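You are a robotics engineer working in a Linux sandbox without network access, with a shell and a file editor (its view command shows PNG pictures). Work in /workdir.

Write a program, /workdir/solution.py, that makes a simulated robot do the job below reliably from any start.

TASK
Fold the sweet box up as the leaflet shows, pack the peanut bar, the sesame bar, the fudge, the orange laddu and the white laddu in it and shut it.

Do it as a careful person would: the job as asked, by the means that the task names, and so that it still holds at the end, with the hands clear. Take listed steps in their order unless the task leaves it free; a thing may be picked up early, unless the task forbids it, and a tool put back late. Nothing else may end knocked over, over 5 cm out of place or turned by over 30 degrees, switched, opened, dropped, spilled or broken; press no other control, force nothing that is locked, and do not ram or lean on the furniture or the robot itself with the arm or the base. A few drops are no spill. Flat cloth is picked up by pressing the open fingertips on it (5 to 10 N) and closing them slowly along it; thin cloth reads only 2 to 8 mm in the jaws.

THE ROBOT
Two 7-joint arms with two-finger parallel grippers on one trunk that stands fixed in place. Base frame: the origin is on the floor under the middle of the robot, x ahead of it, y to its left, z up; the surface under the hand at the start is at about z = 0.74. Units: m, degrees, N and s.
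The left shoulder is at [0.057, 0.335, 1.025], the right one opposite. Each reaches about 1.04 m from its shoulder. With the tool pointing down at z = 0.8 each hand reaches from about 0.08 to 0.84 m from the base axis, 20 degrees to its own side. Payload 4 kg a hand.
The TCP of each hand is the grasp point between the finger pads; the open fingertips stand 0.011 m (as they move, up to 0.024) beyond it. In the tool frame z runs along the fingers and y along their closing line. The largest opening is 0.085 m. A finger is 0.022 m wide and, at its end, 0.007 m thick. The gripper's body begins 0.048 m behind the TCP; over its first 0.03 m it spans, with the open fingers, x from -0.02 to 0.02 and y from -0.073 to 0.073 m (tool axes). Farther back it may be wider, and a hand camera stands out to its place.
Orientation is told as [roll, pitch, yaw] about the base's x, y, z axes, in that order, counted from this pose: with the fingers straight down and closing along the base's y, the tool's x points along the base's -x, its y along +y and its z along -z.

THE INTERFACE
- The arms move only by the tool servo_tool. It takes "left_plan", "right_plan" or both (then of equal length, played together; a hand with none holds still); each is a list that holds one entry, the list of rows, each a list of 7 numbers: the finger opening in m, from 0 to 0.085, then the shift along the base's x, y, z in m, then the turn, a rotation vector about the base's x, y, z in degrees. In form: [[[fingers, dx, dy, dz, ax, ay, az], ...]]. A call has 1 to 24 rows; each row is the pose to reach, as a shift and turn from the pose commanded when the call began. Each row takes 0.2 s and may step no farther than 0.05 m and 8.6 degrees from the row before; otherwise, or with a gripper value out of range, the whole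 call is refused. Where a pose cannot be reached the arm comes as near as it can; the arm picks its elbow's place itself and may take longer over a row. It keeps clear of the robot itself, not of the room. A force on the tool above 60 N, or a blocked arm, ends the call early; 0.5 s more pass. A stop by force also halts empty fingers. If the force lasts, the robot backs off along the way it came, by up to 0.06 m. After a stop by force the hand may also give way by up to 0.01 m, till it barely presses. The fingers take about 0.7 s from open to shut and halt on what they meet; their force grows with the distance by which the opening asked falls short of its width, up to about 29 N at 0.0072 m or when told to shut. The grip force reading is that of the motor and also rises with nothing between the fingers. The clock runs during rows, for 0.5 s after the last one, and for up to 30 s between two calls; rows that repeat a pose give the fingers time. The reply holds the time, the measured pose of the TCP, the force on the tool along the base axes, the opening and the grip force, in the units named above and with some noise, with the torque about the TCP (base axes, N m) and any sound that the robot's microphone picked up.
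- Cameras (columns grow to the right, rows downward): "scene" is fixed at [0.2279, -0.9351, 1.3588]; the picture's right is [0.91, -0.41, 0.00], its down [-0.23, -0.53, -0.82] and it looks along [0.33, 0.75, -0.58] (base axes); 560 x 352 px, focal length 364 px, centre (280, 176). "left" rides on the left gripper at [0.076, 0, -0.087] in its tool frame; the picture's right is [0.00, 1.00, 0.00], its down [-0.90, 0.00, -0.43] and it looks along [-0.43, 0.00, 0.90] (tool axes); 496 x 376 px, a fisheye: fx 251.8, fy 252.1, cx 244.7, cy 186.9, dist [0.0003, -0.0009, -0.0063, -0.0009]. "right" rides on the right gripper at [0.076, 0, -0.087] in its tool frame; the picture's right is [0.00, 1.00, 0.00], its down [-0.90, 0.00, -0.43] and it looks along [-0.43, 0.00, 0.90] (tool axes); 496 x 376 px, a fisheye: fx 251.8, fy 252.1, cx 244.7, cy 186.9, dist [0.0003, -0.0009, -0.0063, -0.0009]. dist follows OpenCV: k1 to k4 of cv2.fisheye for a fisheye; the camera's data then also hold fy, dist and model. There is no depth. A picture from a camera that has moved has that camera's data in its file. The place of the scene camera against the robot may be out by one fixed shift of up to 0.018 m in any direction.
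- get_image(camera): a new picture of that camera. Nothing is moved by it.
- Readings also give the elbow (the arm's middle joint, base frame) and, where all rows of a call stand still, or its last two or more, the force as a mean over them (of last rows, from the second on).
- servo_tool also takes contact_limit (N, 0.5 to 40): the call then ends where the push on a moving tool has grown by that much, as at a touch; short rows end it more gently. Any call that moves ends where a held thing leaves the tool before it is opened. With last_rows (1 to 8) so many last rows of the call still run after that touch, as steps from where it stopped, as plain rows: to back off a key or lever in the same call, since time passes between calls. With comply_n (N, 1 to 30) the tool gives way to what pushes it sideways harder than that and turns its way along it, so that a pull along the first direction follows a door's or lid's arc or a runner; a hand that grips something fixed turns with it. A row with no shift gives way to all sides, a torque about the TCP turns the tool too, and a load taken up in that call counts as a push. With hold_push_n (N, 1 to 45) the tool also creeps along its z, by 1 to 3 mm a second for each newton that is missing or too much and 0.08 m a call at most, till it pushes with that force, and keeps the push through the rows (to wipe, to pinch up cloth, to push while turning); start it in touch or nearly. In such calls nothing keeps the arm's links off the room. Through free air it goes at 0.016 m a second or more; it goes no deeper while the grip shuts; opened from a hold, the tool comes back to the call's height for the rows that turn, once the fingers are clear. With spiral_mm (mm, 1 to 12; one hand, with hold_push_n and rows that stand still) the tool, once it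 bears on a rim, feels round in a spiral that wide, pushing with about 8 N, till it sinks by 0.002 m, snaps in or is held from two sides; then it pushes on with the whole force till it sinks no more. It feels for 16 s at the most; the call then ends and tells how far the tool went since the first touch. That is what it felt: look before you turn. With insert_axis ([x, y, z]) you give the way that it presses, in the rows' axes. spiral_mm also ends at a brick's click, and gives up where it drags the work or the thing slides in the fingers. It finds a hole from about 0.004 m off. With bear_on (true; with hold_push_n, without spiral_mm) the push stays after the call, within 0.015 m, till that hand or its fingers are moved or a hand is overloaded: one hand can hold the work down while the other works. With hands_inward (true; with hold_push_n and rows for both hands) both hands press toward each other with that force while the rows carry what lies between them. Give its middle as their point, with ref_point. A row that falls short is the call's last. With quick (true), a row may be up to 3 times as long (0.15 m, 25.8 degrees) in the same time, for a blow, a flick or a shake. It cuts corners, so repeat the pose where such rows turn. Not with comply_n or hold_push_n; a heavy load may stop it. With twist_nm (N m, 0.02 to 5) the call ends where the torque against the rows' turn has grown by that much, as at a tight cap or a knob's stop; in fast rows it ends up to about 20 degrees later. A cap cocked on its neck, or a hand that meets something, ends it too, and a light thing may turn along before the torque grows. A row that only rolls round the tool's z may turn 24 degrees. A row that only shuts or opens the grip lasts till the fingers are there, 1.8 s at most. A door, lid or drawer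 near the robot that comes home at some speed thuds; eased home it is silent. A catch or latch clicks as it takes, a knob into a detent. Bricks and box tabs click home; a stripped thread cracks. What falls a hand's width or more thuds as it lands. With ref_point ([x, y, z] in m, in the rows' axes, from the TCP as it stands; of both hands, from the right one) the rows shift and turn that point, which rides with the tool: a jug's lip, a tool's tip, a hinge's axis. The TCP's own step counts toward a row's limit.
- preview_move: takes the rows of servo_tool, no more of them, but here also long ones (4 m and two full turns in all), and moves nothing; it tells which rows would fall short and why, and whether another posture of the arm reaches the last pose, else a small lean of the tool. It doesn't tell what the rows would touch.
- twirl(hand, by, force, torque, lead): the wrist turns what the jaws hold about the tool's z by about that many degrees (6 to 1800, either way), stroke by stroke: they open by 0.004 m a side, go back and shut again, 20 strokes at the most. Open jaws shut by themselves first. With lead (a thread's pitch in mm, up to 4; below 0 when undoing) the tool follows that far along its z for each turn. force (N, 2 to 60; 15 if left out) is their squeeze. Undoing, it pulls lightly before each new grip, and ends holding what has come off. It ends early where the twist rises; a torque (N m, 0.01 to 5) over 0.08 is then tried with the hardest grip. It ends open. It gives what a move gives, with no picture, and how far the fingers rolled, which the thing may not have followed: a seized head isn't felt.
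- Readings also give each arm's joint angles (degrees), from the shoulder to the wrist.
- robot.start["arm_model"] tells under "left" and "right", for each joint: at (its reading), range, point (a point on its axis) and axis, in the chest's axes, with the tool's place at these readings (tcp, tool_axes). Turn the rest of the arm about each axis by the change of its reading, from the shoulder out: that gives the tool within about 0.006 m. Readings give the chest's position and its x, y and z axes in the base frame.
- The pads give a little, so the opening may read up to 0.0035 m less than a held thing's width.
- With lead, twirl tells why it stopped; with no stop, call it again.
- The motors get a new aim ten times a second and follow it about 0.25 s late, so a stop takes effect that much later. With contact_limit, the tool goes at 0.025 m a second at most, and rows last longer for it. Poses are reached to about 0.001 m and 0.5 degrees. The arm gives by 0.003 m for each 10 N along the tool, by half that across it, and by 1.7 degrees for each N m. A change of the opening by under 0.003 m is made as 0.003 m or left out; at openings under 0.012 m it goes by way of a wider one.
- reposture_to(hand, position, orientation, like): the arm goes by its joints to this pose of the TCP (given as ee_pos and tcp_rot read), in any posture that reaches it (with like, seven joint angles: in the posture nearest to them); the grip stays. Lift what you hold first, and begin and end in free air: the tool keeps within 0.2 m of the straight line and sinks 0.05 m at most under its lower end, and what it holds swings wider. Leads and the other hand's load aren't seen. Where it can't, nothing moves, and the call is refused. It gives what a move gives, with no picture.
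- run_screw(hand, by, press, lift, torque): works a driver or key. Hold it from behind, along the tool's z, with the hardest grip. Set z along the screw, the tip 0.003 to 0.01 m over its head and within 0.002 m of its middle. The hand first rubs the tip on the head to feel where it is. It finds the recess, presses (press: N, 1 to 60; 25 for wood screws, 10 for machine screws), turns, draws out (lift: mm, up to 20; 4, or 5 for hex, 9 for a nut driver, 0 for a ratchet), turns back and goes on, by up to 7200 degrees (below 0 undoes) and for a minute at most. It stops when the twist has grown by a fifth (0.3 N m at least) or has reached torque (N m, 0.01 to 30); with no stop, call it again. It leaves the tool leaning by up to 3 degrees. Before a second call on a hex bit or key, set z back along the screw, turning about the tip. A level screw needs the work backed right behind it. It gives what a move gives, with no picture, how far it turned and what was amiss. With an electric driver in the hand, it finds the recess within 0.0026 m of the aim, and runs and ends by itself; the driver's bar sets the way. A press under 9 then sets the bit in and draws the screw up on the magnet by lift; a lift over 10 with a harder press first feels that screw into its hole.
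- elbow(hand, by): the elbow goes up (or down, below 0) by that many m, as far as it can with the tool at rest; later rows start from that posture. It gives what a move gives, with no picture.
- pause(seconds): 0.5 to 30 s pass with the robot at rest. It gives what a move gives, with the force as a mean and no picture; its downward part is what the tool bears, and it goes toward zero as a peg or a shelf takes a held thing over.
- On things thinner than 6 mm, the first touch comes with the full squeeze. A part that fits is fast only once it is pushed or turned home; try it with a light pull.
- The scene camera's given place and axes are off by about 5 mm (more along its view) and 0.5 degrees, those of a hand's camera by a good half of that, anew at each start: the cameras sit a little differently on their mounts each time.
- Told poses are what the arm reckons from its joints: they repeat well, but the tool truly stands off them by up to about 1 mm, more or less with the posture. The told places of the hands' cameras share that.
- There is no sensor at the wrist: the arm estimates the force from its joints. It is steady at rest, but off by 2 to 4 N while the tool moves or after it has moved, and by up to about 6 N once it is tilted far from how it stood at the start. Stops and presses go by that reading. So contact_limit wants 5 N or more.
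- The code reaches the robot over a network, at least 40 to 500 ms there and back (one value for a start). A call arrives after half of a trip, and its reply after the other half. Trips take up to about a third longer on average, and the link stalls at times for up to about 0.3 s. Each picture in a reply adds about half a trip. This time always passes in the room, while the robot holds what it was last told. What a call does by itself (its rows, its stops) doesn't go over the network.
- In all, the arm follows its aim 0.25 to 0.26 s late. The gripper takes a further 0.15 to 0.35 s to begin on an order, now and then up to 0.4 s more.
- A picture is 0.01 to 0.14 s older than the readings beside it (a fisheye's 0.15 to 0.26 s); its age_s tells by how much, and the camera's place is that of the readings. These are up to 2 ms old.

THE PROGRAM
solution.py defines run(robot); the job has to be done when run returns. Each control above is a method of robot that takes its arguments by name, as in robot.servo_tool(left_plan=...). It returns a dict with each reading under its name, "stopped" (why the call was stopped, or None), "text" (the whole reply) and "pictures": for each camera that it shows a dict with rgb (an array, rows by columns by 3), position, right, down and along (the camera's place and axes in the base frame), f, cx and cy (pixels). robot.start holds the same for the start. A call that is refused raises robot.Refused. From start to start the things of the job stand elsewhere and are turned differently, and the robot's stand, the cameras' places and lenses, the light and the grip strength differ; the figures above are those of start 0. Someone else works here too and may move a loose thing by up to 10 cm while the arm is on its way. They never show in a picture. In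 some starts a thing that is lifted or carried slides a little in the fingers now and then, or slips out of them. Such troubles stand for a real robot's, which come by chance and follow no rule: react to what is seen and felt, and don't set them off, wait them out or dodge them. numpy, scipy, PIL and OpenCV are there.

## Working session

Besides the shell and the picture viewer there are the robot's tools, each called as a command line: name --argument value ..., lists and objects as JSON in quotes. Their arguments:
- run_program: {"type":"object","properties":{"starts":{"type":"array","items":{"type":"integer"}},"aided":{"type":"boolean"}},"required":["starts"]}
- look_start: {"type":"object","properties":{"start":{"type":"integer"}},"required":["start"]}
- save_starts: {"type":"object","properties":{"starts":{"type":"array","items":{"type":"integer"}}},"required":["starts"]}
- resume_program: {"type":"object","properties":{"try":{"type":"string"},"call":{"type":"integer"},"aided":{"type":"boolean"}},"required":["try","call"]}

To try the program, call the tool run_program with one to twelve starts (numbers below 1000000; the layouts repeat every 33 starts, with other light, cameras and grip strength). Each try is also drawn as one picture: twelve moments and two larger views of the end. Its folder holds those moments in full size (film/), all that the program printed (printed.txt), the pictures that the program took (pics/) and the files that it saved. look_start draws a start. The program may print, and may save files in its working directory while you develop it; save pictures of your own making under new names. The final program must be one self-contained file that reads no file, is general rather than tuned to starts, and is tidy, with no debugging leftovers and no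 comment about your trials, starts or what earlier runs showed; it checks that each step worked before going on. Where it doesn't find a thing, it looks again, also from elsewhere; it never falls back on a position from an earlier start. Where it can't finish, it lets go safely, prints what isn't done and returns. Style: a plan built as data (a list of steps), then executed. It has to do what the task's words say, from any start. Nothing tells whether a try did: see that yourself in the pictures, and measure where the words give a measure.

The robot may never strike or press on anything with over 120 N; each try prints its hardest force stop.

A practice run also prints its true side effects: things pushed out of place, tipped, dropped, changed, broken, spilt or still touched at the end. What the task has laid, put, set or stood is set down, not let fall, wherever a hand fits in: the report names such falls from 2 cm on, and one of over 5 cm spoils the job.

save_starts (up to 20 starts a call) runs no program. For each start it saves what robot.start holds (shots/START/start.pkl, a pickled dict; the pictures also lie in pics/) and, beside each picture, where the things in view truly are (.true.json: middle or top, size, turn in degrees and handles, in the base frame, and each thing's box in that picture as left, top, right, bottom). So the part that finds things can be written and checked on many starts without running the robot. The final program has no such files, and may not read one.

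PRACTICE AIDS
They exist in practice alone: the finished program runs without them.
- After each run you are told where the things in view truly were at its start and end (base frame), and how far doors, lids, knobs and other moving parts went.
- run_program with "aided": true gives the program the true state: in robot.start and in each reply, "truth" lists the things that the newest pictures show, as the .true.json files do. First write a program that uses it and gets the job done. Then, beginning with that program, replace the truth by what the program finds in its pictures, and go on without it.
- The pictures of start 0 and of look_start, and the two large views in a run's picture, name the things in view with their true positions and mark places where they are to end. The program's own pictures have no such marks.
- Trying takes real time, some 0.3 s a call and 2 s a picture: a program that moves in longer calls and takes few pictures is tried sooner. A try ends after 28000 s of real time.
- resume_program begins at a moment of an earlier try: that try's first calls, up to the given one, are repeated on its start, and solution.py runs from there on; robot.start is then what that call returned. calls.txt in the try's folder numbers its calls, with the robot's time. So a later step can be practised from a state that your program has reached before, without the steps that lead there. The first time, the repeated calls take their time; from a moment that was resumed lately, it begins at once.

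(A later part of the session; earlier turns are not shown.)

```bash
cd /workdir && ./lg 41; ls runs/041_start19 runs/041_start19/pics; cat lg show.py
```

```text
03/08:14
## 007_start0
above t=3 L 20.6 20.3 59.9 |0 5 25 w0.0 fl(-2 1 -1) R -152.4 19.8 59.6 |-90 0 0 w0.0 fr(1 -1 0)
low t=4 L 20.4 20.5 11.8 |0 5 25 w0.0 fl(-1 0 1) R -152.6 20.0 4.2 |-90 0 0 w0.0 fr(1 -1 1)
press t=6 L 20.1 19.0 4.3 |0 5 25 w0.0 fl(-2 1 6) R -151.8 20.1 -0.2 |-90 0 0 w0.0 fr(-1 -1 3)
T box[-0. -0.  1.] y0 bw=0 fw=0 iw=0 lfe=0 ls=0 rbe=0 rfe=0 rs=0 wt=0
x-147 t=7 fl(-2 1 7) R -148.7 20.1 -0.4 |-90 0 0 w0.0 fr(-2 0 4)
T box[-0. -0.  1.] y0 bw=0 fw=0 iw=0 lfe=0 ls=0 rbe=0 rfe=0 rs=0 wt=0
x-145 t=8 fl(-1 1 6) R -148.2 19.8 -0.3 |-90 0 0 w0.0 fr(-5 0 4)
T box[-0. -0.  1.] y0 bw=0 fw=0 iw=0 lfe=0 ls=0 rbe=0 rfe=0 rs=0 wt=0
arc5 t=8 fl(-2 0 6) R -146.0 19.3 2.7 |-90 0 0 w0.0 fr(-3 -1 -2)
T box[ 2. -1.  1.] y0 bw=0 fw=0 iw=0 lfe=0 ls=0 rbe=0 rfe=0 rs=3 wt=0
arc10 t=10 fl(-2 0 7) R -144.2 19.8 7.3 |-90 0 0 w0.0 fr(1 -3 -1)
T box[ 2. -1.  1.] y0 bw=0 fw=0 iw=0 lfe=0 ls=0 rbe=0 rfe=0 rs=1 wt=0
arc30 t=12 fl(-2 0 6) R -138.8 20.1 20.6 |-90 0 0 w0.0 fr(0 -1 -1)
T box[ 2. -1.  1.] y0 bw=0 fw=0 iw=0 lfe=0 ls=0 rbe=0 rfe=0 rs=1 wt=0
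arc60 t=15 fl(-2 0 6) R -121.4 20.2 31.7 |-90 0 0 w0.0 fr(1 -2 0)
T box[ 2. -1.  1.] y0 bw=0 fw=0 iw=0 lfe=0 ls=0 rbe=0 rfe=0 rs=1 wt=0
arc90 t=18 fl(-2 0 6) R -98.9 19.6 32.2 |-90 0 0 w0.0 fr(0 -1 0)
T box[ 2. -1.  1.] y0 bw=0 fw=0 iw=0 lfe=0 ls=0 rbe=0 rfe=0 rs=1 wt=0
T box[ 2. -1.  1.] y0 bw=0 fw=0 iw=0 lfe=0 ls=0 rbe=0 rfe=0 rs=1 wt=0
t=20 fl(-2 0 6) R -158.8 19.2 32.6 |-90 0 0 w0.0 fr(1 -1 0)
T box[ 2. -1.  1.] y0 bw=0 fw=0 iw=0 lfe=0 ls=0 rbe=0 rfe=0 rs=1 wt=0
T box[ 2. -1.  1.] y0 bw=0 fw=0 iw=0 lfe=0 ls=0 rbe=0 rfe=0 rs=1 wt=0
## 008_start0
above t=4 L 20.9 21.8 60.9 |90 5 25 w0.0 fl(-2 0 1) R -160.0 20.5 60.6 |-90 0 0 w0.0 fr(0 0 -1)
low t=6 L 20.8 21.1 12.6 |90 5 25 w0.0 fl(-1 0 -1) R -159.2 20.1 5.7 |-90 0 0 w0.0 fr(0 0 0)
press t=8 L 21.2 20.2 7.1 |90 5 25 w0.0 fl(-1 1 6) fr(0 0 0)
T box[-0. -0.  1.] y0 bw=0 fw=0 iw=0 lfe=0 ls=0 rbe=0 rfe=0 rs=0 wt=0
== -90 0 5 t=9 fl(-1 1 6) R -152.3 20.8 -0.3 |-90 0 0 w0.0 fr(-1 -1 0)
push t=10 fl(-1 0 6) R -146.5 19.5 -0.3 |-90 0 0 w0.0 fr(-3 -2 0)
a3 t=11 fl(0 0 6) R -145.4 19.7 1.1 |-90 0 0 w0.0 fr(-4 -2 -2)
T box[3. 0. 1.] y0 bw=0 fw=0 iw=0 lfe=0 ls=0 rbe=0 rfe=0 rs=1 wt=0
a6 t=12 fl(0 0 6) R -145.3 19.8 2.6 |-90 0 0 w0.0 fr(-2 -2 -2)
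T box[3. 0. 1.] y0 bw=0 fw=0 iw=0 lfe=0 ls=0 rbe=0 rfe=0 rs=3 wt=0
a9 t=13 fl(0 0 6) R -142.7 19.8 7.0 |-90 0 0 w0.0 fr(1 -1 -2)
T box[3. 0. 1.] y0 bw=0 fw=0 iw=0 lfe=0 ls=0 rbe=0 rfe=0 rs=1 wt=0
a12 t=14 fl(0 0 6) R -143.3 19.9 9.6 |-90 0 0 w0.0 fr(0 -1 -2)
T box[3. 0. 1.] y0 bw=0 fw=0 iw=0 lfe=0 ls=0 rbe=0 rfe=0 rs=1 wt=0
== -90 -5 5 t=15 fl(0 0 6) R -152.5 19.8 0.1 |-90 -5 0 w0.0 fr(1 -1 0)
push t=17 fl(0 0 6) R -145.5 19.5 -0.0 |-90 -5 0 w0.0 fr(-3 -1 0)
a3 t=18 fl(0 0 6) R -145.2 19.6 1.3 |-90 -5 0 w0.0 fr(-3 -1 -1)
T box[3. 0. 1.] y0 bw=0 fw=0 iw=0 lfe=0 ls=0 rbe=0 rfe=0 rs=2 wt=0
a6 t=19 fl(0 0 6) R -143.2 20.2 4.7 |-90 -5 0 w0.0 fr(0 -1 -1)
T box[3. 0. 1.] y0 bw=0 fw=0 iw=0 lfe=0 ls=0 rbe=0 rfe=0 rs=1 wt=0
a9 t=20 fl(0 0 6) R -143.5 20.0 7.6 |-90 -5 0 w0.0 fr(0 -1 -2)
T box[3. 0. 1.] y0 bw=0 fw=0 iw=0 lfe=0 ls=0 rbe=0 rfe=0 rs=1 wt=0
a12 t=21 fl(0 0 6) R -142.7 19.4 10.5 |-90 -5 0 w0.0 fr(0 -1 -2)
T box[3. 0. 1.] y0 bw=0 fw=0 iw=0 lfe=0 ls=0 rbe=0 rfe=0 rs=1 wt=0
== 0 0 3 t=24 fl(0 0 6) R -157.2 19.6 -0.4 |0 0 0 w0.0 fr(0 0 3)
push t=26 fl(0 0 6) R -151.6 19.8 -0.3 |0 0 0 w0.0 fr(-2 -1 4)
a3 t=26 fl(0 0 6) R -150.7 20.3 1.8 |0 0 0 w0.0 fr(0 -1 -1)
T box[3. 0. 1.] y0 bw=0 fw=0 iw=0 lfe=0 ls=0 rbe=0 rfe=0 rs=1 wt=0
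a6 t=28 fl(0 0 6) R -150.0 19.6 4.4 |0 0 0 w0.0 fr(1 -1 -1)
T box[3. 0. 1.] y0 bw=0 fw=0 iw=0 lfe=0 ls=0 rbe=0 rfe=0 rs=1 wt=0
a9 t=29 fl(0 0 6) R -149.7 19.5 6.8 |0 0 0 w0.0 fr(2 -2 -1)
T box[3. 0. 1.] y0 bw=0 fw=0 iw=0 lfe=0 ls=0 rbe=0 rfe=0 rs=1 wt=0
a12 t=30 fl(0 0 6) R -149.1 19.3 9.4 |0 0 0 w0.0 fr(1 -2 0)
T box[3. 0. 1.] y0 bw=0 fw=0 iw=0 lfe=0 ls=0 rbe=0 rfe=0 rs=1 wt=0
== 0 -3 3 t=30 fl(0 0 6) R -157.4 20.2 0.3 |0 -3 0 w0.0 fr(-1 1 3)
push t=32 fl(0 0 6) R -151.3 19.9 -0.1 |0 -3 0 w0.0 fr(-4 0 4)
a3 t=33 fl(0 0 6) R -150.5 19.8 2.6 |0 -3 0 w0.0 fr(0 -1 -1)
T box[3. 0. 1.] y0 bw=0 fw=0 iw=0 lfe=0 ls=0 rbe=0 rfe=0 rs=1 wt=0
a6 t=34 fl(0 0 6) R -150.5 19.7 4.8 |0 -3 0 w0.0 fr(1 -1 -2)
T box[3. 0. 1.] y0 bw=0 fw=0 iw=0 lfe=0 ls=0 rbe=0 rfe=0 rs=1 wt=0
a9 t=35 fl(0 0 6) R -149.9 19.7 7.7 |0 -3 0 w0.0 fr(1 -2 -2)
T box[3. 0. 1.] y0 bw=0 fw=0 iw=0 lfe=0 ls=0 rbe=0 rfe=0 rs=1 wt=0
a12 t=36 fl(0 0 6) R -149.2 19.2 10.5 |0 -3 0 w0.0 fr(1 -2 -1)
T box[3. 0. 1.] y0 bw=0 fw=0 iw=0 lfe=0 ls=0 rbe=0 rfe=0 rs=1 wt=0
== 0 5 3 t=37 fl(0 0 6) R -158.3 20.2 0.7 |0 5 0 w0.0 fr(-2 -1 3)
push t=38 fl(0 0 6) R -151.5 19.9 0.5 |0 5 0 w0.0 fr(-3 -1 2)
a3 t=39 fl(0 0 6) R -150.7 20.1 2.2 |0 5 0 w0.0 fr(-1 -2 -1)
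T box[3. 0. 1.] y0 bw=0 fw=0 iw=0 lfe=0 ls=0 rbe=0 rfe=0 rs=1 wt=0
a6 t=40 fl(0 0 6) R -150.5 19.3 4.5 |0 5 0 w0.0 fr(-2 -1 -1)
T box[3. 0. 1.] y0 bw=0 fw=0 iw=0 lfe=0 ls=0 rbe=0 rfe=0 rs=2 wt=0
a9 t=41 fl(0 0 6) R -149.4 19.4 7.2 |0 5 0 w0.0 fr(0 -1 -1)
T box[3. 0. 1.] y0 bw=0 fw=0 iw=0 lfe=0 ls=0 rbe=0 rfe=0 rs=1 wt=0
a12 t=42 fl(0 0 6) R -149.4 20.3 10.2 |0 5 0 w0.0 fr(1 -1 -1)
T box[3. 0. 1.] y0 bw=0 fw=0 iw=0 lfe=0 ls=0 rbe=0 rfe=0 rs=1 wt=0
T box[3. 0. 1.] y0 bw=0 fw=0 iw=0 lfe=0 ls=0 rbe=0 rfe=0 rs=1 wt=0
## 009_start0
press t=9 L 21.1 20.3 7.1 |90 5 25 w0.0 fl(-4 7 18) fr(0 0 0)
press t=10 L 21.5 19.8 7.0 |90 5 25 w0.0 fl(-6 9 24) fr(0 0 0)
T box[ 1. -1.  1.] y0 bw=0 fw=0 iw=0 lfe=0 ls=0 rbe=0 rfe=0 rs=0 wt=0
== -90 0 10 t=11 fl(-6 8 24) R -152.9 20.0 -0.2 |-90 0 0 w0.0 fr(1 -2 1)
push t=12 fl(-6 8 24) R -148.2 20.4 -0.3 |-90 0 0 w0.0 fr(0 -1 2)
press t=13 fl(-3 7 23) R -145.5 19.9 -0.4 |-90 1 0 w0.0 fr(-7 -1 4)
press t=14 fl(-2 6 23) R -144.6 19.8 -0.3 |-90 1 0 w0.0 fr(-8 -2 5)
press t=15 fl(-2 6 23) R -144.5 19.7 -0.3 |-90 1 0 w0.0 fr(-9 -2 5)
a3 t=16 fl(-1 6 22) R -143.8 19.8 -0.3 |-90 1 0 w0.0 fr(-8 -2 0)
T box[ 3. -2.  1.] y0 bw=0 fw=0 iw=0 lfe=0 ls=0 rbe=0 rfe=0 rs=0 wt=0
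a6 t=17 fl(-1 6 23) R -143.2 19.6 2.5 |-90 1 0 w0.0 fr(-6 -2 -2)
T box[ 4. -2.  1.] y0 bw=0 fw=0 iw=0 lfe=0 ls=0 rbe=0 rfe=0 rs=3 wt=0
a9 t=18 fl(0 5 22) R -142.6 19.7 4.5 |-90 1 0 w0.0 fr(-7 -2 -3)
T box[ 4. -2.  1.] y-1 bw=0 fw=0 iw=0 lfe=0 ls=0 rbe=0 rfe=0 rs=5 wt=0
a12 t=19 fl(0 5 22) R -142.6 19.7 6.4 |-90 1 0 w0.0 fr(-6 -2 -3)
T box[ 4. -2.  1.] y-1 bw=0 fw=0 iw=0 lfe=0 ls=0 rbe=0 rfe=0 rs=8 wt=0
a16 t=20 fl(0 5 22) R -141.9 19.7 9.6 |-90 1 0 w0.0 fr(-7 -2 -3)
T box[ 4. -2.  1.] y-1 bw=0 fw=0 iw=0 lfe=0 ls=0 rbe=0 rfe=0 rs=11 wt=0
a20 t=21 fl(0 5 22) R -134.7 19.7 15.8 |-90 0 0 w0.0 fr(0 -1 0)
T box[ 4. -2.  1.] y-1 bw=0 fw=0 iw=0 lfe=0 ls=0 rbe=0 rfe=0 rs=0 wt=0
== 0 0 10 t=24 fl(0 5 22) R -158.5 19.9 -0.2 |0 0 0 w0.0 fr(0 -2 6)
push t=25 fl(0 5 22) R -152.7 20.2 -0.2 |0 0 0 w0.0 fr(-1 -1 3)
press t=26 fl(0 5 22) R -148.2 20.2 -0.4 |0 0 0 w0.0 fr(-6 -2 3)
press t=27 fl(0 5 22) R -148.2 20.3 -0.4 |0 0 0 w0.0 fr(-9 -2 5)
a3 t=28 fl(0 5 22) R -148.1 20.2 -0.3 |0 0 0 w0.0 fr(-9 0 0)
T box[ 4. -2.  1.] y-1 bw=0 fw=0 iw=0 lfe=0 ls=0 rbe=0 rfe=0 rs=0 wt=0
a6 t=29 fl(0 4 22) R -147.9 19.9 1.6 |0 0 0 w0.0 fr(-7 -2 -2)
T box[ 5. -3.  1.] y0 bw=0 fw=0 iw=0 lfe=0 ls=0 rbe=0 rfe=0 rs=2 wt=0
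a9 t=30 fl(0 4 22) R -147.6 20.0 4.0 |0 0 0 w0.0 fr(-7 -2 -3)
T box[ 5. -3.  1.] y0 bw=0 fw=0 iw=0 lfe=0 ls=0 rbe=0 rfe=0 rs=5 wt=0
a12 t=31 fl(0 4 22) R -147.5 19.9 6.3 |0 0 0 w0.0 fr(-7 -2 -2)
T box[ 5. -3.  1.] y0 bw=0 fw=0 iw=0 lfe=0 ls=0 rbe=0 rfe=0 rs=8 wt=0
a16 t=32 fl(0 4 21) R -141.1 19.9 12.7 |0 0 0 w0.0 fr(0 0 -1)
T box[ 5. -3.  1.] y0 bw=0 fw=0 iw=0 lfe=0 ls=0 rbe=0 rfe=0 rs=0 wt=0
== 0 5 12 t=33 fl(0 4 21) R -157.6 20.3 0.5 |0 5 0 w0.0 fr(-1 -1 3)
push t=34 fl(0 4 21) R -152.4 19.9 0.8 |0 5 0 w0.0 fr(-2 -1 2)
press t=35 fl(0 4 21) R -147.9 19.4 0.8 |0 5 0 w0.0 fr(-5 -2 4)
press t=36 fl(1 4 21) R -147.8 19.5 0.8 |0 6 0 w0.0 fr(-10 -2 6)
press t=37 fl(1 3 21) R -147.7 19.5 0.8 |0 6 0 w0.0 fr(-12 -1 6)
a3 t=38 fl(1 3 21) R -147.4 19.7 0.8 |0 6 0 w0.0 fr(-11 -2 1)
T box[ 5. -3.  1.] y0 bw=0 fw=0 iw=0 lfe=0 ls=0 rbe=0 rfe=0 rs=0 wt=0
a6 t=38 fl(1 3 21) R -147.0 19.7 2.3 |0 6 0 w0.0 fr(-11 -1 -2)
T box[ 6. -3.  1.] y0 bw=0 fw=0 iw=0 lfe=0 ls=0 rbe=0 rfe=0 rs=2 wt=0
a9 t=40 fl(1 2 20) R -146.4 19.5 4.9 |0 6 0 w0.0 fr(-10 -1 -2)
T box[ 6. -3.  1.] y0 bw=0 fw=0 iw=0 lfe=0 ls=0 rbe=0 rfe=0 rs=5 wt=0
a12 t=40 fl(1 2 21) R -145.8 19.7 7.4 |0 6 0 w0.0 fr(-10 -1 -2)
T box[ 7. -3.  1.] y0 bw=0 fw=0 iw=0 lfe=0 ls=0 rbe=0 rfe=0 rs=8 wt=0
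a16 t=41 fl(1 2 20) R -145.4 19.5 9.8 |0 6 0 w0.0 fr(-9 -2 -3)
T box[ 7. -3.  1.] y0 bw=0 fw=0 iw=0 lfe=0 ls=0 rbe=0 rfe=0 rs=10 wt=0
a20 t=42 fl(1 2 20) R -137.0 20.2 16.0 |0 5 0 w0.0 fr(1 -1 0)
T box[ 7. -3.  1.] y0 bw=0 fw=0 iw=0 lfe=0 ls=0 rbe=0 rfe=0 rs=0 wt=0
T box[ 7. -3.  1.] y0 bw=0 fw=0 iw=0 lfe=0 ls=0 rbe=0 rfe=0 rs=0 wt=0
## 010_start0
press t=9 L 21.1 20.3 7.1 |90 5 25 w0.0 fl(-4 7 18) fr(0 0 0)
press t=10 L 21.5 19.8 7.0 |90 5 25 w0.0 fl(-6 9 24) fr(0 0 0)
T box[ 1. -1.  1.] y0 bw=0 fw=0 iw=0 lfe=0 ls=0 rbe=0 rfe=0 rs=0 wt=0
t=11 fl(-6 8 24) R -153.1 19.6 -0.2 |-90 0 0 w0.0 fr(0 -1 1)
push t=12 fl(-6 8 24) R -147.6 20.2 -0.3 |-90 0 0 w0.0 fr(-2 -1 2)
press t=13 fl(-1 5 22) R -144.1 19.4 -0.4 |-90 1 0 w0.0 fr(-9 -1 5)
press t=14 fl(0 4 21) R -143.0 19.5 -0.4 |-90 1 0 w0.0 fr(-10 -1 5)
d 10.227169021487555
a10 t=15 fl(1 4 22) R -141.7 19.6 3.6 |-90 1 0 w0.0 fr(-7 -3 -2)
T box[ 5. -3.  1.] y-1 bw=0 fw=0 iw=0 lfe=0 ls=0 rbe=0 rfe=0 rs=4 wt=0
a20 t=16 fl(1 3 22) R -140.3 19.7 9.4 |-90 1 0 w0.0 fr(-9 -3 -2)
T box[ 5. -3.  1.] y-1 bw=0 fw=0 iw=0 lfe=0 ls=0 rbe=0 rfe=0 rs=11 wt=0
a30 t=17 fl(1 3 22) R -130.6 20.3 18.9 |-90 0 0 w0.0 fr(1 -1 0)
T box[ 6. -3.  1.] y-1 bw=0 fw=0 iw=0 lfe=0 ls=0 rbe=0 rfe=0 rs=0 wt=0
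a40 t=18 fl(2 3 21) R -125.9 19.1 24.9 |-90 0 0 w0.0 fr(0 -1 -1)
T box[ 6. -3.  1.] y-1 bw=0 fw=0 iw=0 lfe=0 ls=0 rbe=0 rfe=0 rs=0 wt=0
a50 t=19 fl(2 3 22) R -120.6 20.1 29.9 |-90 0 0 w0.0 fr(0 -1 -1)
T box[ 6. -3.  1.] y-1 bw=0 fw=0 iw=0 lfe=0 ls=0 rbe=0 rfe=0 rs=0 wt=0
a60 t=20 fl(2 3 22) R -115.5 19.9 33.5 |-90 0 0 w0.0 fr(-1 -1 -1)
T box[ 6. -3.  1.] y-1 bw=0 fw=0 iw=0 lfe=0 ls=0 rbe=0 rfe=0 rs=0 wt=0
t=22 fl(2 3 21) R -123.6 19.8 46.0 |-90 0 0 w0.0 fr(1 -1 -1)
T box[ 6. -3.  1.] y-1 bw=0 fw=0 iw=0 lfe=0 ls=0 rbe=0 rfe=0 rs=0 wt=0
t=23 fl(2 3 22) R -170.7 19.8 49.8 |-90 0 0 w0.0 fr(1 -2 0)
T box[ 6. -3.  1.] y-1 bw=0 fw=0 iw=0 lfe=0 ls=0 rbe=0 rfe=0 rs=0 wt=0
free t=25 fl(2 3 21) R -160.6 20.5 2.7 |-90 0 0 w0.0 fr(1 -1 -1)
T box[ 6. -3.  1.] y-1 bw=0 fw=0 iw=0 lfe=0 ls=0 rbe=0 rfe=0 rs=0 wt=0
p35 t=27 fl(2 3 22) R -138.1 19.5 9.8 |-90 0 0 w0.0 fr(0 0 -2)
T box[ 6. -3.  1.] y-1 bw=0 fw=0 iw=0 lfe=0 ls=0 rbe=0 rfe=0 rs=0 wt=0
p50 t=28 fl(2 3 22) R -129.6 20.1 20.0 |-90 0 0 w0.0 fr(0 -1 0)
T box[ 6. -3.  1.] y-1 bw=0 fw=0 iw=0 lfe=0 ls=0 rbe=0 rfe=0 rs=0 wt=0
p70 t=29 fl(2 3 21) R -113.9 20.1 24.8 |-90 0 0 w0.0 fr(-1 -2 0)
T box[ 6. -3.  1.] y-1 bw=0 fw=0 iw=0 lfe=0 ls=0 rbe=0 rfe=0 rs=0 wt=0
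p88 t=31 fl(2 3 22) R -98.4 19.8 30.3 |-90 0 0 w0.0 fr(-2 0 0)
T box[ 6. -3.  1.] y-1 bw=0 fw=0 iw=0 lfe=0 ls=0 rbe=0 rfe=0 rs=0 wt=0
T box[ 6. -3.  1.] y-1 bw=0 fw=0 iw=0 lfe=0 ls=0 rbe=0 rfe=0 rs=0 wt=0
free t=33 fl(2 3 21) R -151.0 19.9 30.3 |-90 0 0 w0.0 fr(2 -2 0)
T box[ 6. -3.  1.] y-1 bw=0 fw=0 iw=0 lfe=0 ls=0 rbe=0 rfe=0 rs=0 wt=0
T box[ 6. -3.  1.] y-1 bw=0 fw=0 iw=0 lfe=0 ls=0 rbe=0 rfe=0 rs=0 wt=0
p105 t=41 fl(2 3 21) R -84.0 20.2 40.8 |-90 0 0 w0.0 fr(0 -2 -1)
T box[ 6. -3.  1.] y-1 bw=0 fw=0 iw=0 lfe=0 ls=0 rbe=0 rfe=0 rs=0 wt=0
free t=43 fl(2 3 21) R -135.5 20.2 30.4 |-90 0 0 w0.0 fr(1 -2 0)
T box[ 6. -3.  1.] y-1 bw=0 fw=0 iw=0 lfe=0 ls=0 rbe=0 rfe=0 rs=0 wt=0
p120 t=45 fl(2 3 21) R -74.4 20.2 36.4 |-90 0 0 w0.0 fr(1 -1 0)
T box[ 6. -3.  1.] y-1 bw=0 fw=0 iw=0 lfe=0 ls=0 rbe=0 rfe=0 rs=0 wt=0
free t=47 fl(2 3 21) R -135.7 19.9 30.1 |-90 0 0 w0.0 fr(2 -1 0)
T box[ 6. -3.  1.] y-1 bw=0 fw=0 iw=0 lfe=0 ls=0 rbe=0 rfe=0 rs=0 wt=0
p135 t=50 fl(2 3 21) R -66.0 20.3 29.2 |-90 0 0 w0.0 fr(0 0 -2)
T box[ 6. -3.  1.] y-1 bw=0 fw=0 iw=0 lfe=0 ls=0 rbe=0 rfe=0 rs=0 wt=0
free t=52 fl(2 2 21) R -135.6 19.6 29.7 |-90 0 0 w0.0 fr(1 0 -1)
T box[ 6. -3.  1.] y-1 bw=0 fw=0 iw=0 lfe=0 ls=0 rbe=0 rfe=0 rs=0 wt=0
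T box[ 6. -3.  1.] y-1 bw=0 fw=0 iw=0 lfe=0 ls=0 rbe=0 rfe=0 rs=0 wt=0
T box[ 6. -3.  1.] y-1 bw=0 fw=0 iw=0 lfe=0 ls=0 rbe=0 rfe=0 rs=0 wt=0
## 011_start0
above t=4 L -130.1 260.4 130.1 |90 0 25 w85.1 fl(-1 0 1) R -106.0 -0.1 8.2 |-90 -2 0 w85.1 fr(0 0 0)
press t=6 fl(-1 0 1) R -106.1 -0.1 1.1 |-90 -2 0 w85.7 fr(-5 -1 24)
T box[-0. -0.  1.] y0 bw=0 fw=0 iw=0 ls=0 rbe=0 rfe=0 rlw=0 rs=0 wt=0
close t=8 fl(-1 0 1) R -106.1 -0.1 1.2 |-90 -2 0 w75.2 fr(-7 -2 23)
T box[-2.  0.  1.] y0 bw=0 fw=0 iw=0 ls=0 rbe=0 rfe=0 rlw=0 rs=0 wt=0
16.0 [0.13, 0.43, -0.08]
a10 t=9 fl(-1 0 1) R -102.9 0.0 3.5 |-90 2 0 w73.6 fr(-5 -1 17)
T box[2. 0. 1.] y0 bw=0 fw=0 iw=0 ls=0 rbe=0 rfe=0 rlw=0 rs=6 wt=0
14.1 [0.31, -0.78, -0.18]
a20 t=10 fl(-1 0 1) R -102.5 0.1 7.9 |-90 9 0 w72.0 fr(-5 0 17)
T box[2. 0. 1.] y0 bw=0 fw=0 iw=0 ls=0 rbe=0 rfe=0 rlw=0 rs=15 wt=0
14.9 [0.25, -0.72, -0.21]
!! stopped in row 2 (right hand): the held thing left the tool; the commanded pose is now the measured one
a30 t=12 fl(-2 0 1) R -99.5 -0.0 7.1 |-90 16 0 w65.2 fr(-1 -2 2)
T box[-5. -0.  1.] y0 bw=0 fw=0 iw=0 lbe=0 ls=0 rbe=0 rfe=0 rs=2 wt=0
0.1 [0.28, -0.17, -0.06]
T box[-5. -0.  1.] y0 bw=0 fw=0 iw=0 lbe=0 ls=0 rbe=0 rfe=0 rs=2 wt=0
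T box[-5. -0.  1.] y0 bw=0 fw=0 iw=0 lbe=0 ls=0 rbe=0 rfe=0 rs=2 wt=0
t=13 fl(-2 0 1) R -108.0 -0.1 21.3 |-90 16 0 w85.1 fr(1 0 -1)
T box[-5. -0.  2.] y0 bw=0 fw=0 iw=0 ls=0 rbe=0 rfe=0 rlw=0 rs=2 wt=0
t=15 fl(-2 0 1) R -107.3 -0.5 71.9 |-90 16 0 w85.1 fr(1 -1 -2)
T box[-5. -0.  2.] y0 bw=0 fw=0 iw=0 ls=0 rbe=0 rfe=0 rlw=0 rs=2 wt=0
T box[-5. -0.  2.] y0 bw=0 fw=0 iw=0 ls=0 rbe=0 rfe=0 rlw=0 rs=2 wt=0
## 012_start0
press t=9 L 21.1 20.3 7.1 |90 5 25 w0.0 fl(-4 7 18) fr(0 0 0)
press t=10 L 21.5 19.8 7.0 |90 5 25 w0.0 fl(-6 9 24) fr(0 0 0)
T box[ 1. -1.  1.] y0 bw=0 fw=0 iw=0 lfe=0 ls=0 rbe=0 rfe=0 rs=0 wt=0
t=13 fl(-6 8 24) R -163.1 20.1 -0.2 |-5 0 0 w85.1 fr(-1 -1 3)
push t=15 fl(-1 3 21) R -152.7 21.0 -0.1 |-5 0 0 w85.7 fr(-9 -1 6)
lift t=16 fl(-2 3 21) R -148.5 20.0 4.6 |-6 0 -6 w85.1 fr(0 0 -1)
T box[ 5. -3.  1.] y-1 bw=0 fw=0 iw=0 lfe=0 ls=0 rbe=0 rfe=0 rs=0 wt=0
swap t=17 fl(-1 3 20) R -152.7 18.4 3.7 |6 0 -5 w85.1 fr(-7 -3 0)
T box[ 5. -3.  1.] y-1 bw=0 fw=0 iw=0 lfe=0 ls=0 rbe=0 rfe=0 rs=0 wt=0
both t=18 fl(-1 3 20) R -147.1 20.1 5.0 |-1 0 0 w85.1 fr(-5 -2 -2)
T box[ 5. -3.  1.] y-1 bw=0 fw=0 iw=0 lfe=0 ls=0 rbe=0 rfe=0 rs=5 wt=0
a20 t=19 fl(-1 3 20) R -146.3 19.7 6.9 |-1 0 0 w85.1 fr(-6 -2 -2)
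T box[ 6. -3.  1.] y-1 bw=0 fw=0 iw=0 lfe=0 ls=0 rbe=0 rfe=0 rs=8 wt=0
a30 t=20 fl(0 2 20) R -138.4 20.3 16.6 |0 0 0 w85.1 fr(-1 -1 -1)
T box[ 6. -3.  1.] y-1 bw=0 fw=0 iw=0 lfe=0 ls=0 rbe=0 rfe=0 rs=0 wt=0
## 013_start0
force t=9 L 21.1 20.3 7.0 |90 5 25 w0.0 fl(-3 7 20) fr(0 0 0)
force t=10 L 21.1 20.4 7.1 |90 4 26 w0.0 fl(-1 3 26) fr(0 0 0)
force t=11 L 21.2 20.4 7.2 |90 4 26 w0.0 fl(1 0 28) fr(0 0 0)
force t=12 L 21.2 20.2 7.1 |90 4 27 w0.0 fl(1 0 30) fr(0 0 0)
T box[-0. -0.  1.] y0 bw=0 fw=0 iw=0 lfe=0 ls=0 rbe=0 rfe=0 rs=0 wt=0
< truncated lines 233-1410 >
...-200.2 -2.3] err [-0.4 0.5 0.1]
44 lay_straight:14 L0,59,9 fl(-2 2 9) R0,-230,2 fr(-3 -1 10)
45 lay_straight:21 L-11,59,9 fl(4 0 8) R0,-230,2 fr(-2 1 10)
V48 353 0.84 at [ 517.8 -200.4 -1.7] err [-0.5 0.6 0.3]
== 4 fold the near side up (call 48, t 100)
V53 178 0.53 at [ 519.5 -199.9 -2.2] err [ 0.5 1.9 -0.3]
54 fold_up:9 fl(1 -1 19) R-105,-32,-7 w85.0 g2 fr(1 -2 9)
55 fold_up:10 fl(3 0 19) R-37,-31,24 w37.6 g5 fr(-7 -2 16) *ns141 *nfe-12 *nbe-11
56 fold_up:17 fl(3 0 18) R-31,-30,13 w38.0 g5 fr(-5 0 21) *ns161 *nfe-77 *nbe-77
57 fold_up:19 fl(3 0 19) R-92,-32,51 *ns84 *nfe-37 *nbe-37
58 fold_up:20 fl(3 0 19) R-93,-32,96
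V60 242 0.75 at [ 524.9 -198.8 -0.1] err [-0.3 2.2 -0.1] ns=83/84 nfe=-38/-37 nbe=-33/-37
== 5 fold the far side up (call 60, t 121)
61 prise:13 L-21,17,96 fl(-3 -5 -2) R-41,-34,102 fr(-6 -4 -2)
!! 61 stopped in row 8 (left hand): the force on the tool passed its limit at 68 N (the readings are from after the stop) (hand on the other arm); the commanded pose is now the
XX 61 fold the far side up: a move was stopped: stopped in row 8 (left hand): the force on the tool passed its limit at 68 N (the readings are from after the stop) (hand on the other arm); the commanded pose is now the measured one
XX FAILED
## 038_start0
== 0 find the blank (call 0, t 0)
V11 1221 0.91 at [ 576.2 -260.1 11.7] err [ 0.2 0.6 -0.2]
V cal [-2.3, 1.9, 4.2, -0.1, -0.2, 0.2, 0.2, -0.0] [-1.7, 2.2, -0.4, 0.2, -0.2, -0.1, -0.8, 0.5]
== 1 find the sweets (call 11, t 11)
S16 peanut 0.91 e[-1, 0] sesame 0.91 e[0, 0] fudge 0.82 e[-1, 0] orange 0.95 e[0, 1] white 0.98 e[-1, 1]
S18 peanut 0.91 e[-1, 0] sesame 0.91 e[0, 0] fudge 0.82 e[-1, 0] orange 0.95 e[0, 1] white 0.98 e[-1, 1]
== 2 clear the work place (call 18, t 23) edge 374.0 work [ 482.         -228.21722643    0.        ]
== 3 lay the blank straight (call 18, t 23)
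V21 334 0.86 at [ 576. -260.6 11.8] err [ 0. 0.1 -0.1]
23 lay_straight:14 L0,60,9 fl(-1 3 6) R0,-230,2 fr(-3 1 8)
24 lay_straight:21 L-78,113,9 fl(2 -1 8) R-150,-169,3 fr(4 -3 9)
V27 331 0.87 at [ 485.7 -232.6 0.7] err [-0.3 0.4 0.1]
== 4 fold the near side up (call 27, t 36)
V32 196 0.61 at [ 486.7 -232.2 0.5] err [-0.1 2. -0.1]
33 fold_up:9 fl(-1 -1 20) R-106,-32,-5
34 fold_up:10 fl(2 0 19) R-37,-31,25 w37.6 g5 fr(-5 0 16) *ns142 *nfe-13 *nbe-13
35 fold_up:17 fl(2 0 19) R-30,-31,14 w38.0 g6 fr(-5 0 26) *ns161 *nfe-78 *nbe-78
36 fold_up:19 fl(2 1 20) R-93,-32,50 *ns84 *nfe-38 *nbe-38
37 fold_up:20 fl(2 1 19) R-93,-32,96
V39 230 0.77 at [ 490.9 -231.7 2.3] err [0.1 0.9 0. ] ns=83/84 nfe=-36/-38 nbe=-36/-38
== 5 fold the far side up (call 39, t 52)
V42 298 0.73 at [ 488.6 -230.2 2.5] err [-0.2 1. 0.1] ns=86/84 nfe=-39/-38
43 prise:15 L-93,-32,31 w3.2 g24
44 prise:17 L-102,-33,32 w3.2 g23 fl(-2 2 5) *ns71
45 prise:18 fl(-4 1 5) R97,-32,13 fr(5 -2 -1) *nbe-34
46 prise:19 L-100,-34,31 w3.6 g25 fl(-16 2 4) R89,-33,12 fr(16 -1 1) *ns90 *nbe-30 *fs17
47 prise:21 L-94,-32,31 w2.9 g24 fl(0 1 4) R113,-32,38 *ns86 *fs2
V51 233 0.62 at [ 488.4 -228.3 2.8] err [-0.8 1.1 0.2] nbe=-32/-30
V57 209 0.67 at [ 489.7 -229. 2.8] err [0.1 1.2 0.2]
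58 fold_up:9 fl(-1 2 23) R108,-31,10
59 fold_up:10 fl(-5 5 25) R34,-32,18
60 fold_up:19 fl(-5 4 24) R91,-32,51
61 fold_up:20 fl(-5 4 24) R91,-31,96
V63 258 0.80 at [ 483.5 -228.6 0.9] err [-0.3 1.6 0.3]
V66 326 0.80 at [ 483. -226.8 0.9] err [-0.2 1.8 0.1]
67 prise:15 L-94,-32,30 w3.2 g24
68 prise:17 L-100,-33,29 w2.9 g24 fl(-2 2 3) *ns71 *nbe-34
69 prise:18 fl(-4 2 5) R97,-32,13 w85.0 g1 fr(6 -2 0) *nbe-31
70 prise:19 L-86,-32,31 w2.9 g24 fl(-3 1 6) R80,-32,8 *ns86
71 prise:21 L-94,-32,31 w2.9 g24 R113,-32,38
V75 232 0.62 at [ 483.1 -225.2 1.2] err [-0.3 1.6 0.1]
V81 214 0.67 at [ 483.6 -225.8 1.2] err [-0.2 1.8 0.1]
82 fold_up:9 fl(-1 1 23) R108,-32,9
83 fold_up:10 fl(-2 2 24) R32,-32,13
84 fold_up:19 fl(-2 2 24) R91,-32,51
85 fold_up:20 fl(-2 2 24) R91,-32,97
V87 265 0.82 at [ 482.5 -226.1 0.9] err [-0.3 1.5 0.1]
XX 87 fold the far side up: the far side doesn't stay up
XX FAILED
## 038_start19
== 0 find the blank (call 0, t 0)
!! reposture [-27.6, 34.1, -64.7, 84.7, 31.0, 80.9, 141.7] None
V12 1429 0.93 at [ 613.1 -159.1 -0.7] err [ 0.1 0.9 -0.1]
V cal [0.9, -2.8, -4.5, 0.3, -0.1, -0.1, -0.4, 0.3] [-2.4, -1.0, 5.6, 0.0, -0.2, 0.0, -0.9, 0.4]
== 1 find the sweets (call 12, t 19)
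S17 peanut 0.92 e[0, 1] sesame 0.91 e[-1, 2] fudge 0.77 e[-2, 2] orange 0.94 e[-1, 2] white 0.97 e[-1, 2]
S19 peanut 0.92 e[0, 1] sesame 0.91 e[-1, 2] fudge 0.77 e[-2, 2] orange 0.94 e[-1, 2] white 0.98 e[-1, 1]
== 2 clear the work place (call 19, t 29) edge 422.0 work [ 530. -200.    0.]
== 3 lay the blank straight (call 19, t 29)
V22 365 0.90 at [ 612.2 -158.9 -0.7] err [-0.8 1.1 -0.1]
24 lay_straight:14 L0,60,8 fl(-1 4 8) R1,-230,2 fr(0 2 8)
25 lay_straight:21 L-90,14,8 fl(4 6 8) R-85,-277,2 fr(4 3 8)
V28 348 0.92 at [ 538.5 -200.4 -0.5] err [-0.5 0.9 0.1]
== 4 fold the near side up (call 28, t 42)
V33 226 0.68 at [ 539.4 -199.7 -0.6] err [-0.4 2.3 -0. ]
34 fold_up:9 fl(0 0 20) R-106,-32,-5
35 fold_up:10 fl(3 2 20) R-35,-31,24 w37.6 g4 fr(-5 1 14) *ns139 *nfe-7 *nbe-7
36 fold_up:17 fl(3 2 19) R-31,-31,19 w38.9 g7 fr(-8 0 28) *ns149 *nfe-31 *nbe-31
37 fold_up:19 fl(3 2 20) R-93,-32,51 *ns76 *nfe-16 *nbe-16
38 fold_up:20 fl(3 2 20) R-93,-32,96
V40 270 0.82 at [ 546.7 -198.2 2.6] err [-1.7 1.4 0.5] ns=78/76 nfe=-14/-16 nbe=-15/-16
== 5 fold the far side up (call 40, t 58)
V43 306 0.81 at [ 546. -197.1 2.6] err [-0.2 1.5 0.3]
44 prise:15 L-98,-32,29 w2.9 g27
45 prise:17 L-106,-32,28 w2.9 g26 fl(1 3 3) *ns61 *nfe-10 *nbe-9
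47 prise:19 L-90,-31,30 w2.9 g26 fl(0 0 4) R81,-32,8 *ns76 *nbe-12
48 prise:21 L-99,-32,30 w2.9 g27 R113,-33,37
V52 258 0.77 at [ 544.7 -197.3 2.8] err [-1.7 1.5 0.2]
V57 227 0.75 at [ 546.7 -198.6 2.7] err [-0.5 1.2 0.2] nbe=-13
58 fold_up:9 fl(1 -1 19) R108,-33,10
59 fold_up:10 fl(2 -2 18) R34,-33,18
60 fold_up:19 fl(1 -2 18) R92,-32,51
61 fold_up:20 fl(1 -2 18) R92,-33,96
V63 280 0.83 at [ 546.4 -198.2 2.7] err [-0.8 1.6 0.2]
V66 290 0.79 at [ 545.3 -196.2 2.6] err [-0.7 1. 0.2]
67 prise:15 L-99,-32,30 w2.9 g26
68 prise:17 L-106,-32,28 w2.9 g27 fl(0 3 4) *ns61 *nbe-8
70 prise:19 L-90,-32,31 w2.9 g27 fl(0 -1 6) R80,-32,8 *ns75 *nbe-12
71 prise:21 L-99,-32,31 w2.9 g27 fl(2 2 3) R113,-33,38
V75 259 0.77 at [ 545.5 -195.2 2.8] err [-0.5 1.6 0.1] ns=75/75
V81 234 0.76 at [ 545.8 -196.5 2.9] err [-0.6 1.1 0.2]
82 fold_up:9 fl(-2 3 24) R108,-32,10
83 fold_up:10 fl(-2 2 24) R32,-32,14
84 fold_up:19 fl(-2 3 24) R91,-32,52
85 fold_up:20 fl(-2 2 23) R91,-33,97
V87 279 0.83 at [ 545.7 -196. 2.9] err [-0.7 1.6 0.2]
XX 87 fold the far side up: the far side doesn't stay up
XX FAILED
## 039_start19
== 4 fold the near side up (call 28, t 42)
V33 211 0.63 at [ 539.5 -199.8 -0.7] err [-0.3 2.4 -0.1]
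34 fold_up:10 fl(-2 1 20) R-105,-33,-6
35 fold_up:11 fl(1 0 18) R-75,-32,44 *ns13
V37 170 0.59 at [ 542.9 -200.5 0.9] err [-0.9 1.3 0.3] ns=11/13
XX 37 fold the near side up: the near side slipped off the finger
XX FAILED
## 040_start19
== 4 fold the near side up (call 28, t 42)
V33 221 0.66 at [ 539.6 -199.8 -0.7] err [-0.2 2.4 -0.1]
34 fold_up:10 fl(-2 1 21) R-104,-32,-5
35 fold_up:11 fl(3 3 17) R-75,-31,31 w36.7 g2 fr(-5 2 2) *ns77
V37 143 0.67 at [ 547.8 -197.7 1.9] err [-1.8 2.1 -0.1] ns=81/78
38 fold_up:16 fl(4 2 16) R-38,-32,25 w37.9 g6 fr(-8 0 16) *ns143 *nfe-15 *nbe-15
!G 39 gap 7
39 fold_up:23 fl(4 2 16) R-31,-32,14 w39.1 g8 fr(-10 -2 27) *ns162 *nfe-79 *nbe-79
40 fold_up:25 fl(3 3 18) R-84,-32,39 *ns84 *nfe-38 *nbe-38
41 fold_up:26 fl(3 3 18) R-84,-32,85
V43 275 0.79 at [ 549.1 -198.4 2.4] err [-0.9 1.2 0.1] ns=85/84 nfe=-40/-38 nbe=-37/-38
== 5 fold the far side up (call 43, t 58)
V46 338 0.82 at [ 546.6 -197.5 2.6] err [-0.6 1.3 0.2]
47 prise:15 L-94,-32,30 w2.9 g27
48 prise:19 L-99,-32,22 w2.9 g27 fl(0 3 3) R115,-32,89
50 prise:21 L-93,-32,28 w3.2 g26 fl(-8 0 2) R85,-32,10 fr(8 0 3) *ns90 *fs52
51 prise:23 L-94,-32,31 w2.9 g26 fl(2 1 3) R113,-32,68 *ns85 *fs23
52 prise:25 L-94,-31,31 w2.9 g26 R112,-33,73
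V56 300 0.78 at [ 529.8 -196.9 0.2] err [-0.4 1.1 0.2] fs=22/22
V61 247 0.78 at [ 530.4 -197.7 0.3] err [-0.8 1.3 0.3]
62 fold_up:10 fl(1 -1 20) R96,-32,11
63 fold_up:11 fl(-1 2 20) R73,-33,31 w36.7 g1 fr(3 0 -3) *fs86
V65 148 0.71 at [ 525.8 -196.9 -1. ] err [-1. 0.9 0.2] fs=86/86
66 fold_up:16 fl(-2 0 20) R39,-33,27 w37.6 g3 fr(5 -1 13) *fs140 *ffe-8 *fbe-8
67 fold_up:23 fl(-2 0 20) R38,-32,12 w39.1 g7 fr(10 -1 22) *fs161 *ffe-76 *fbe-76
68 fold_up:25 fl(-2 1 20) R83,-33,39 *fs82 *ffe-36 *fbe-36
69 fold_up:26 fl(-2 1 20) R84,-32,85
V71 295 0.85 at [ 524.1 -197.4 -2.2] err [-0.1 0.8 0.2] fs=82/82 ffe=-38/-36 fbe=-36/-36
== 6 turn the near front ear in (call 71, t 91)
V78 183 0.84 at [ 524.2 -195.4 -2.3] err [0.2 1.2 0. ]
79 turn_ear:6 L-134,102,27 fr(-1 -1 25)
80 turn_ear:7 L-55,74,27 fl(-1 3 2) fr(-1 -1 25) *nfe133
81 turn_ear:9 L-72,129,91 fr(-1 -1 25) *ns80 *nfe66
V83 193 0.72 at [ 524.2 -195.2 -2.2] err [0.2 1.4 0.1] ns=81/80 nfe=66/66
== 7 turn the far front ear in (call 83, t 111)
V86 202 0.72 at [ 524.2 -195.8 -2.1] err [0.2 0.8 0.2] fs=85/82
87 turn_ear:6 L133,102,27 fl(0 1 3) fr(-1 -1 25)
88 turn_ear:7 L54,73,27 fr(-1 -1 25) *ffe132
89 turn_ear:9 L72,128,91 fr(-1 -1 25) *ffe66
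V91 211 0.78 at [ 524.4 -195.6 -2.2] err [0.4 1. 0.1] fs=87/82 ffe=68/66
== 8 fold the front wall up (call 91, t 120)
V95 302 0.80 at [ 522.4 -195.9 -2.4] err [0.2 0.9 0.1] fs=84/82
96 prise:15 fl(1 3 0) R-95,-21,25 w2.9 g27
97 prise:19 L-45,175,89 R-91,-20,65 w2.9 g26
98 prise:20 L-45,158,13 w85.0 g2 fl(0 5 5) fr(-1 -3 -4) *fw-3 *wt4 *iw3 *bw-3 *ns83 *nfe92
99 prise:21 L-39,148,17 fl(3 14 16) R-96,-22,26 w3.6 g27 fr(-3 -17 8) *fw1 *wt18 *iw22 *nfe105
100 prise:23 L-45,173,68 R-95,-20,25 w2.9 g27 *wt5 *iw7 *nfe66
101 prise:25 L-46,172,73 R-95,-21,25 w2.9 g26 *ns80
102 prise:26 R-95,-20,25 *bw0
V105 222 0.75 at [ 530.1 -198.1 -0.3] err [-0.3 0.3 -0. ] fw=6/1 wt=0/5 iw=0/7
V112 165 0.77 at [ 530.9 -197.6 -0.2] err [0.3 0.8 0.1] wt=0/5 iw=0/7 fs=88/82 ffe=65/66
113 fold_up:10 L-46,170,10 fr(-1 0 25)
114 fold_up:11 L-46,80,88 w36.0 g1 fl(0 3 2) fr(-1 -1 25) *fw60 *wt42 *iw19 *ns74 *nfe79 *ffe83
115 fold_up:25 L-46,150,55 fr(-2 -1 25) *fw27 *wt20 *iw8 *nfe66 *ffe69
116 fold_up:26 L-46,150,101 fr(-2 -1 26)
V118 159 0.62 at [ 530.1 -197.9 0.2] err [-0.7 0.9 0.2] fw=44/27 wt=0/20 iw=0/8 ns=77/74 fs=88/82
== 9 roll the inner wall in (call 118, t 160)
120 roll_in:4 L-2,135,97 fl(1 4 2) fr(-2 -1 25) *fw66 *wt34 *iw14 *nfe80 *ffe84
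121 roll_in:5 L-1,85,64 w58.8 g3 fl(0 -1 8) fr(-1 -1 25) *fw85 *wt53 *iw34 *ns80 *nfe101 *ffe89
122 roll_in:6 L0,85,39 w24.4 g28 fl(-4 2 23) fr(-1 -1 25) *fw90 *wt35 *iw100 *ns84 *nfe91
123 roll_in:9 L2,83,21 w28.3 g7 fl(2 3 17) fr(-1 -1 25) *wt42 *iw107 *fs86
124 roll_in:9 L1,87,13 w20.8 g4 fl(2 -1 5) fr(-2 -1 26) *wt52 *iw112 *ns87
125 roll_in:9 L0,90,10 w13.9 g3 fl(3 -2 2) fr(-1 -1 26) *iw119
126 roll_in:9 L0,92,10 w9.6 g6 fl(3 -3 -1) fr(-1 -1 26) *wt58
127 roll_in:11 L-1,94,90 fr(-1 -1 26) *fw50 *wt29 *iw67 *ns84 *nfe82 *fs82 *ffe81
== 10 press the tabs home (call 127, t 180)
V131 222 0.69 at [ 528.7 -197.7 0.1] err [ 0.3 1.1 -0.1] fw=36/50 wt=79/29 iw=100/67 ns=88 nfe=88/82 fs=84/82 ffe=88/81
XX 131 press the tabs home: the front wall has sprung open
XX FAILED
## 041_start19
== 8 fold the front wall up (call 91, t 120)
92 prise:13 L-25,175,91 R-70,-11,91 *ns80 *nfe66 *nbe-38 *fs82 *ffe66 *fbe-36
V95 218 0.83 at [ 522.6 -195.7 -2.3] err [0.8 1.1 0.1] ns=80/80 nfe=67/66 nbe=-38/-38 fs=86/82 ffe=66/66 fbe=-36
96 prise:15 R-96,10,25 w2.9 g27
97 prise:19 L-62,193,84 R-93,10,55 w2.9 g27
98 prise:20 L-62,174,13 w49.9 g7 fl(1 8 3) fr(-1 -4 -2) *fw-6
99 prise:21 L-63,86,87 fl(1 3 1) R-95,19,25 w2.9 g27 *fw82 *wt6 *iw5 *nfe88 *fs77 *ffe88
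100 prise:22 L-63,178,95 R-96,10,25 w2.9 g27 *fw38 *wt1 *iw1 *nfe74 *ffe71
V103 207 0.72 at [ 531.4 -197.2 -0.3] err [ 0.8 0.2 -0. ] fw=36/35 nfe=69/73 fs=83/77
== 9 roll the inner wall in (call 103, t 144)
105 hold:6 L-1,243,90 R0,-60,13 *fbe-29
106 hold:7 R1,-60,3 fr(-10 0 32) *fw34
V110 137 0.72 at [ 531.6 -195.4 -0.1] err [ 0.4 1.4 -0.1] fs=80/80 ffe=67/72
111 roll_in:6 L-1,136,97 fl(0 4 0) fr(-1 0 27) *fw87 *wt5 *iw4 *ns75 *nfe89 *ffe89
112 roll_in:7 L0,85,66 w60.4 g2 fl(0 2 8) fr(-1 0 27) *fw92 *wt55 *iw16 *ns81 *nfe104 *fs82 *ffe102
113 roll_in:8 L0,88,28 w18.4 g5 fl(0 1 6) fr(-1 0 27) *fw89 *wt97 *iw61 *ns90 *nfe90 *fs90 *ffe90
114 roll_in:9 L0,87,12 w19.6 g24 fl(3 -3 4) fr(-1 0 27) *wt82 *iw84
115 roll_in:10 L0,90,13 w13.9 g20 fl(1 -3 2) fr(-1 0 27) *wt72 *iw102
XX 115 roll the inner wall in: the inner wall didn't reach its slots
XX FAILED
runs/041_start19:
calls.txt
film
film.png
log.txt
out.pkl
pics
printed.txt
solution.py
states.pkl

runs/041_start19/pics:
112_right.json
112_right.png
116_left.json
116_left.png
117_right.json
117_right.png
126_left.json
126_left.png
127_right.json
127_right.png
134_left.json
134_left.png
135_right.json
135_right.png
142_scene.json
142_scene.png
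#!/usr/bin/env python3
# lg N [from-step [to-step]] : logs of last N runs; quiet lines dropped unless -v ; -q only steps/troubles
import sys,glob,re,os
a=[x for x in sys.argv[1:] if x[0]!='-']; v='-v' in sys.argv; q='-q' in sys.argv
R=sorted(glob.glob('/workdir/runs/*')); ds=R[-int(a[0]):] if a[0].isdigit() else glob.glob('/workdir/runs/'+a[0])
lo=int(a[1]) if len(a)>1 else 0; hi=int(a[2]) if len(a)>2 else 99
os.system('date +%d/%H:%M')
for d in ds:
    print('##',d.split('/')[-1]); st=0
    for l in open(d+'/log.txt'):
        l=l.rstrip()
        m=re.match(r'== (\d+)',l)
        if m: st=int(m[1])
        if not lo<=st<=hi and not l.startswith(('XX','!')): continue
        if q and not l.startswith(('XX','!','== DONE')): continue
        if q and 'click' in l: continue
        if not v and re.match(r'  \d+ ',l) and not re.search(r'\*| w\d|[( ]-?([5-9]|\d\d)[ )]',l[l.find(' t'):]): continue
        if not v and re.match(r'  \d+ hold',l) and '*' not in l: continue
        print((f'[{st}]' if q else '')+re.sub(r'-0\b(?!\.)','0',re.sub(r' t\d+ ',' ',l)).strip())
import sys,glob,cv2,numpy as np
# show.py run(or -) pattern-or-indices scale cols [crop x0 y0 x1 y1]
r=sorted(glob.glob('runs/*'))[-1] if sys.argv[1]=='-' else glob.glob(f'runs/{sys.argv[1]}*')[0]
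fs=[f for f in sorted(glob.glob(r+'/pics/*.png')) if '/000_' not in f]
sel=sys.argv[2]
if sel=='all': pass
elif sel[0].isalpha(): fs=[f for f in fs if sel in f.split('/')[-1]]
elif ':' in sel: fs=eval(f'fs[{sel}]')
else: fs=[fs[int(i)] for i in sel.split(',')]
s=float(sys.argv[3]); c=int(sys.argv[4])
ims=[]
for f in fs:
    im=cv2.imread(f)
    if len(sys.argv)>5:
        x0,y0,x1,y1=map(int,sys.argv[5:9]); im=im[y0:y1,x0:x1]
    im=cv2.resize(im,None,fx=s,fy=s,interpolation=cv2.INTER_CUBIC if s>1 else cv2.INTER_AREA); cv2.putText(im,f.split('/')[-1][:-4],(3,14),0,0.5,(0,0,255),1); ims.append(im)
H=max(i.shape[0] for i in ims); W=max(i.shape[1] for i in ims)
M=np.zeros((H*((len(ims)+c-1)//c),W*c,3),np.uint8)
for k,i in enumerate(ims): M[k//c*H:k//c*H+i.shape[0],k%c*W:k%c*W+i.shape[1]]=i
cv2.imwrite('tmp/m.png',M)
```

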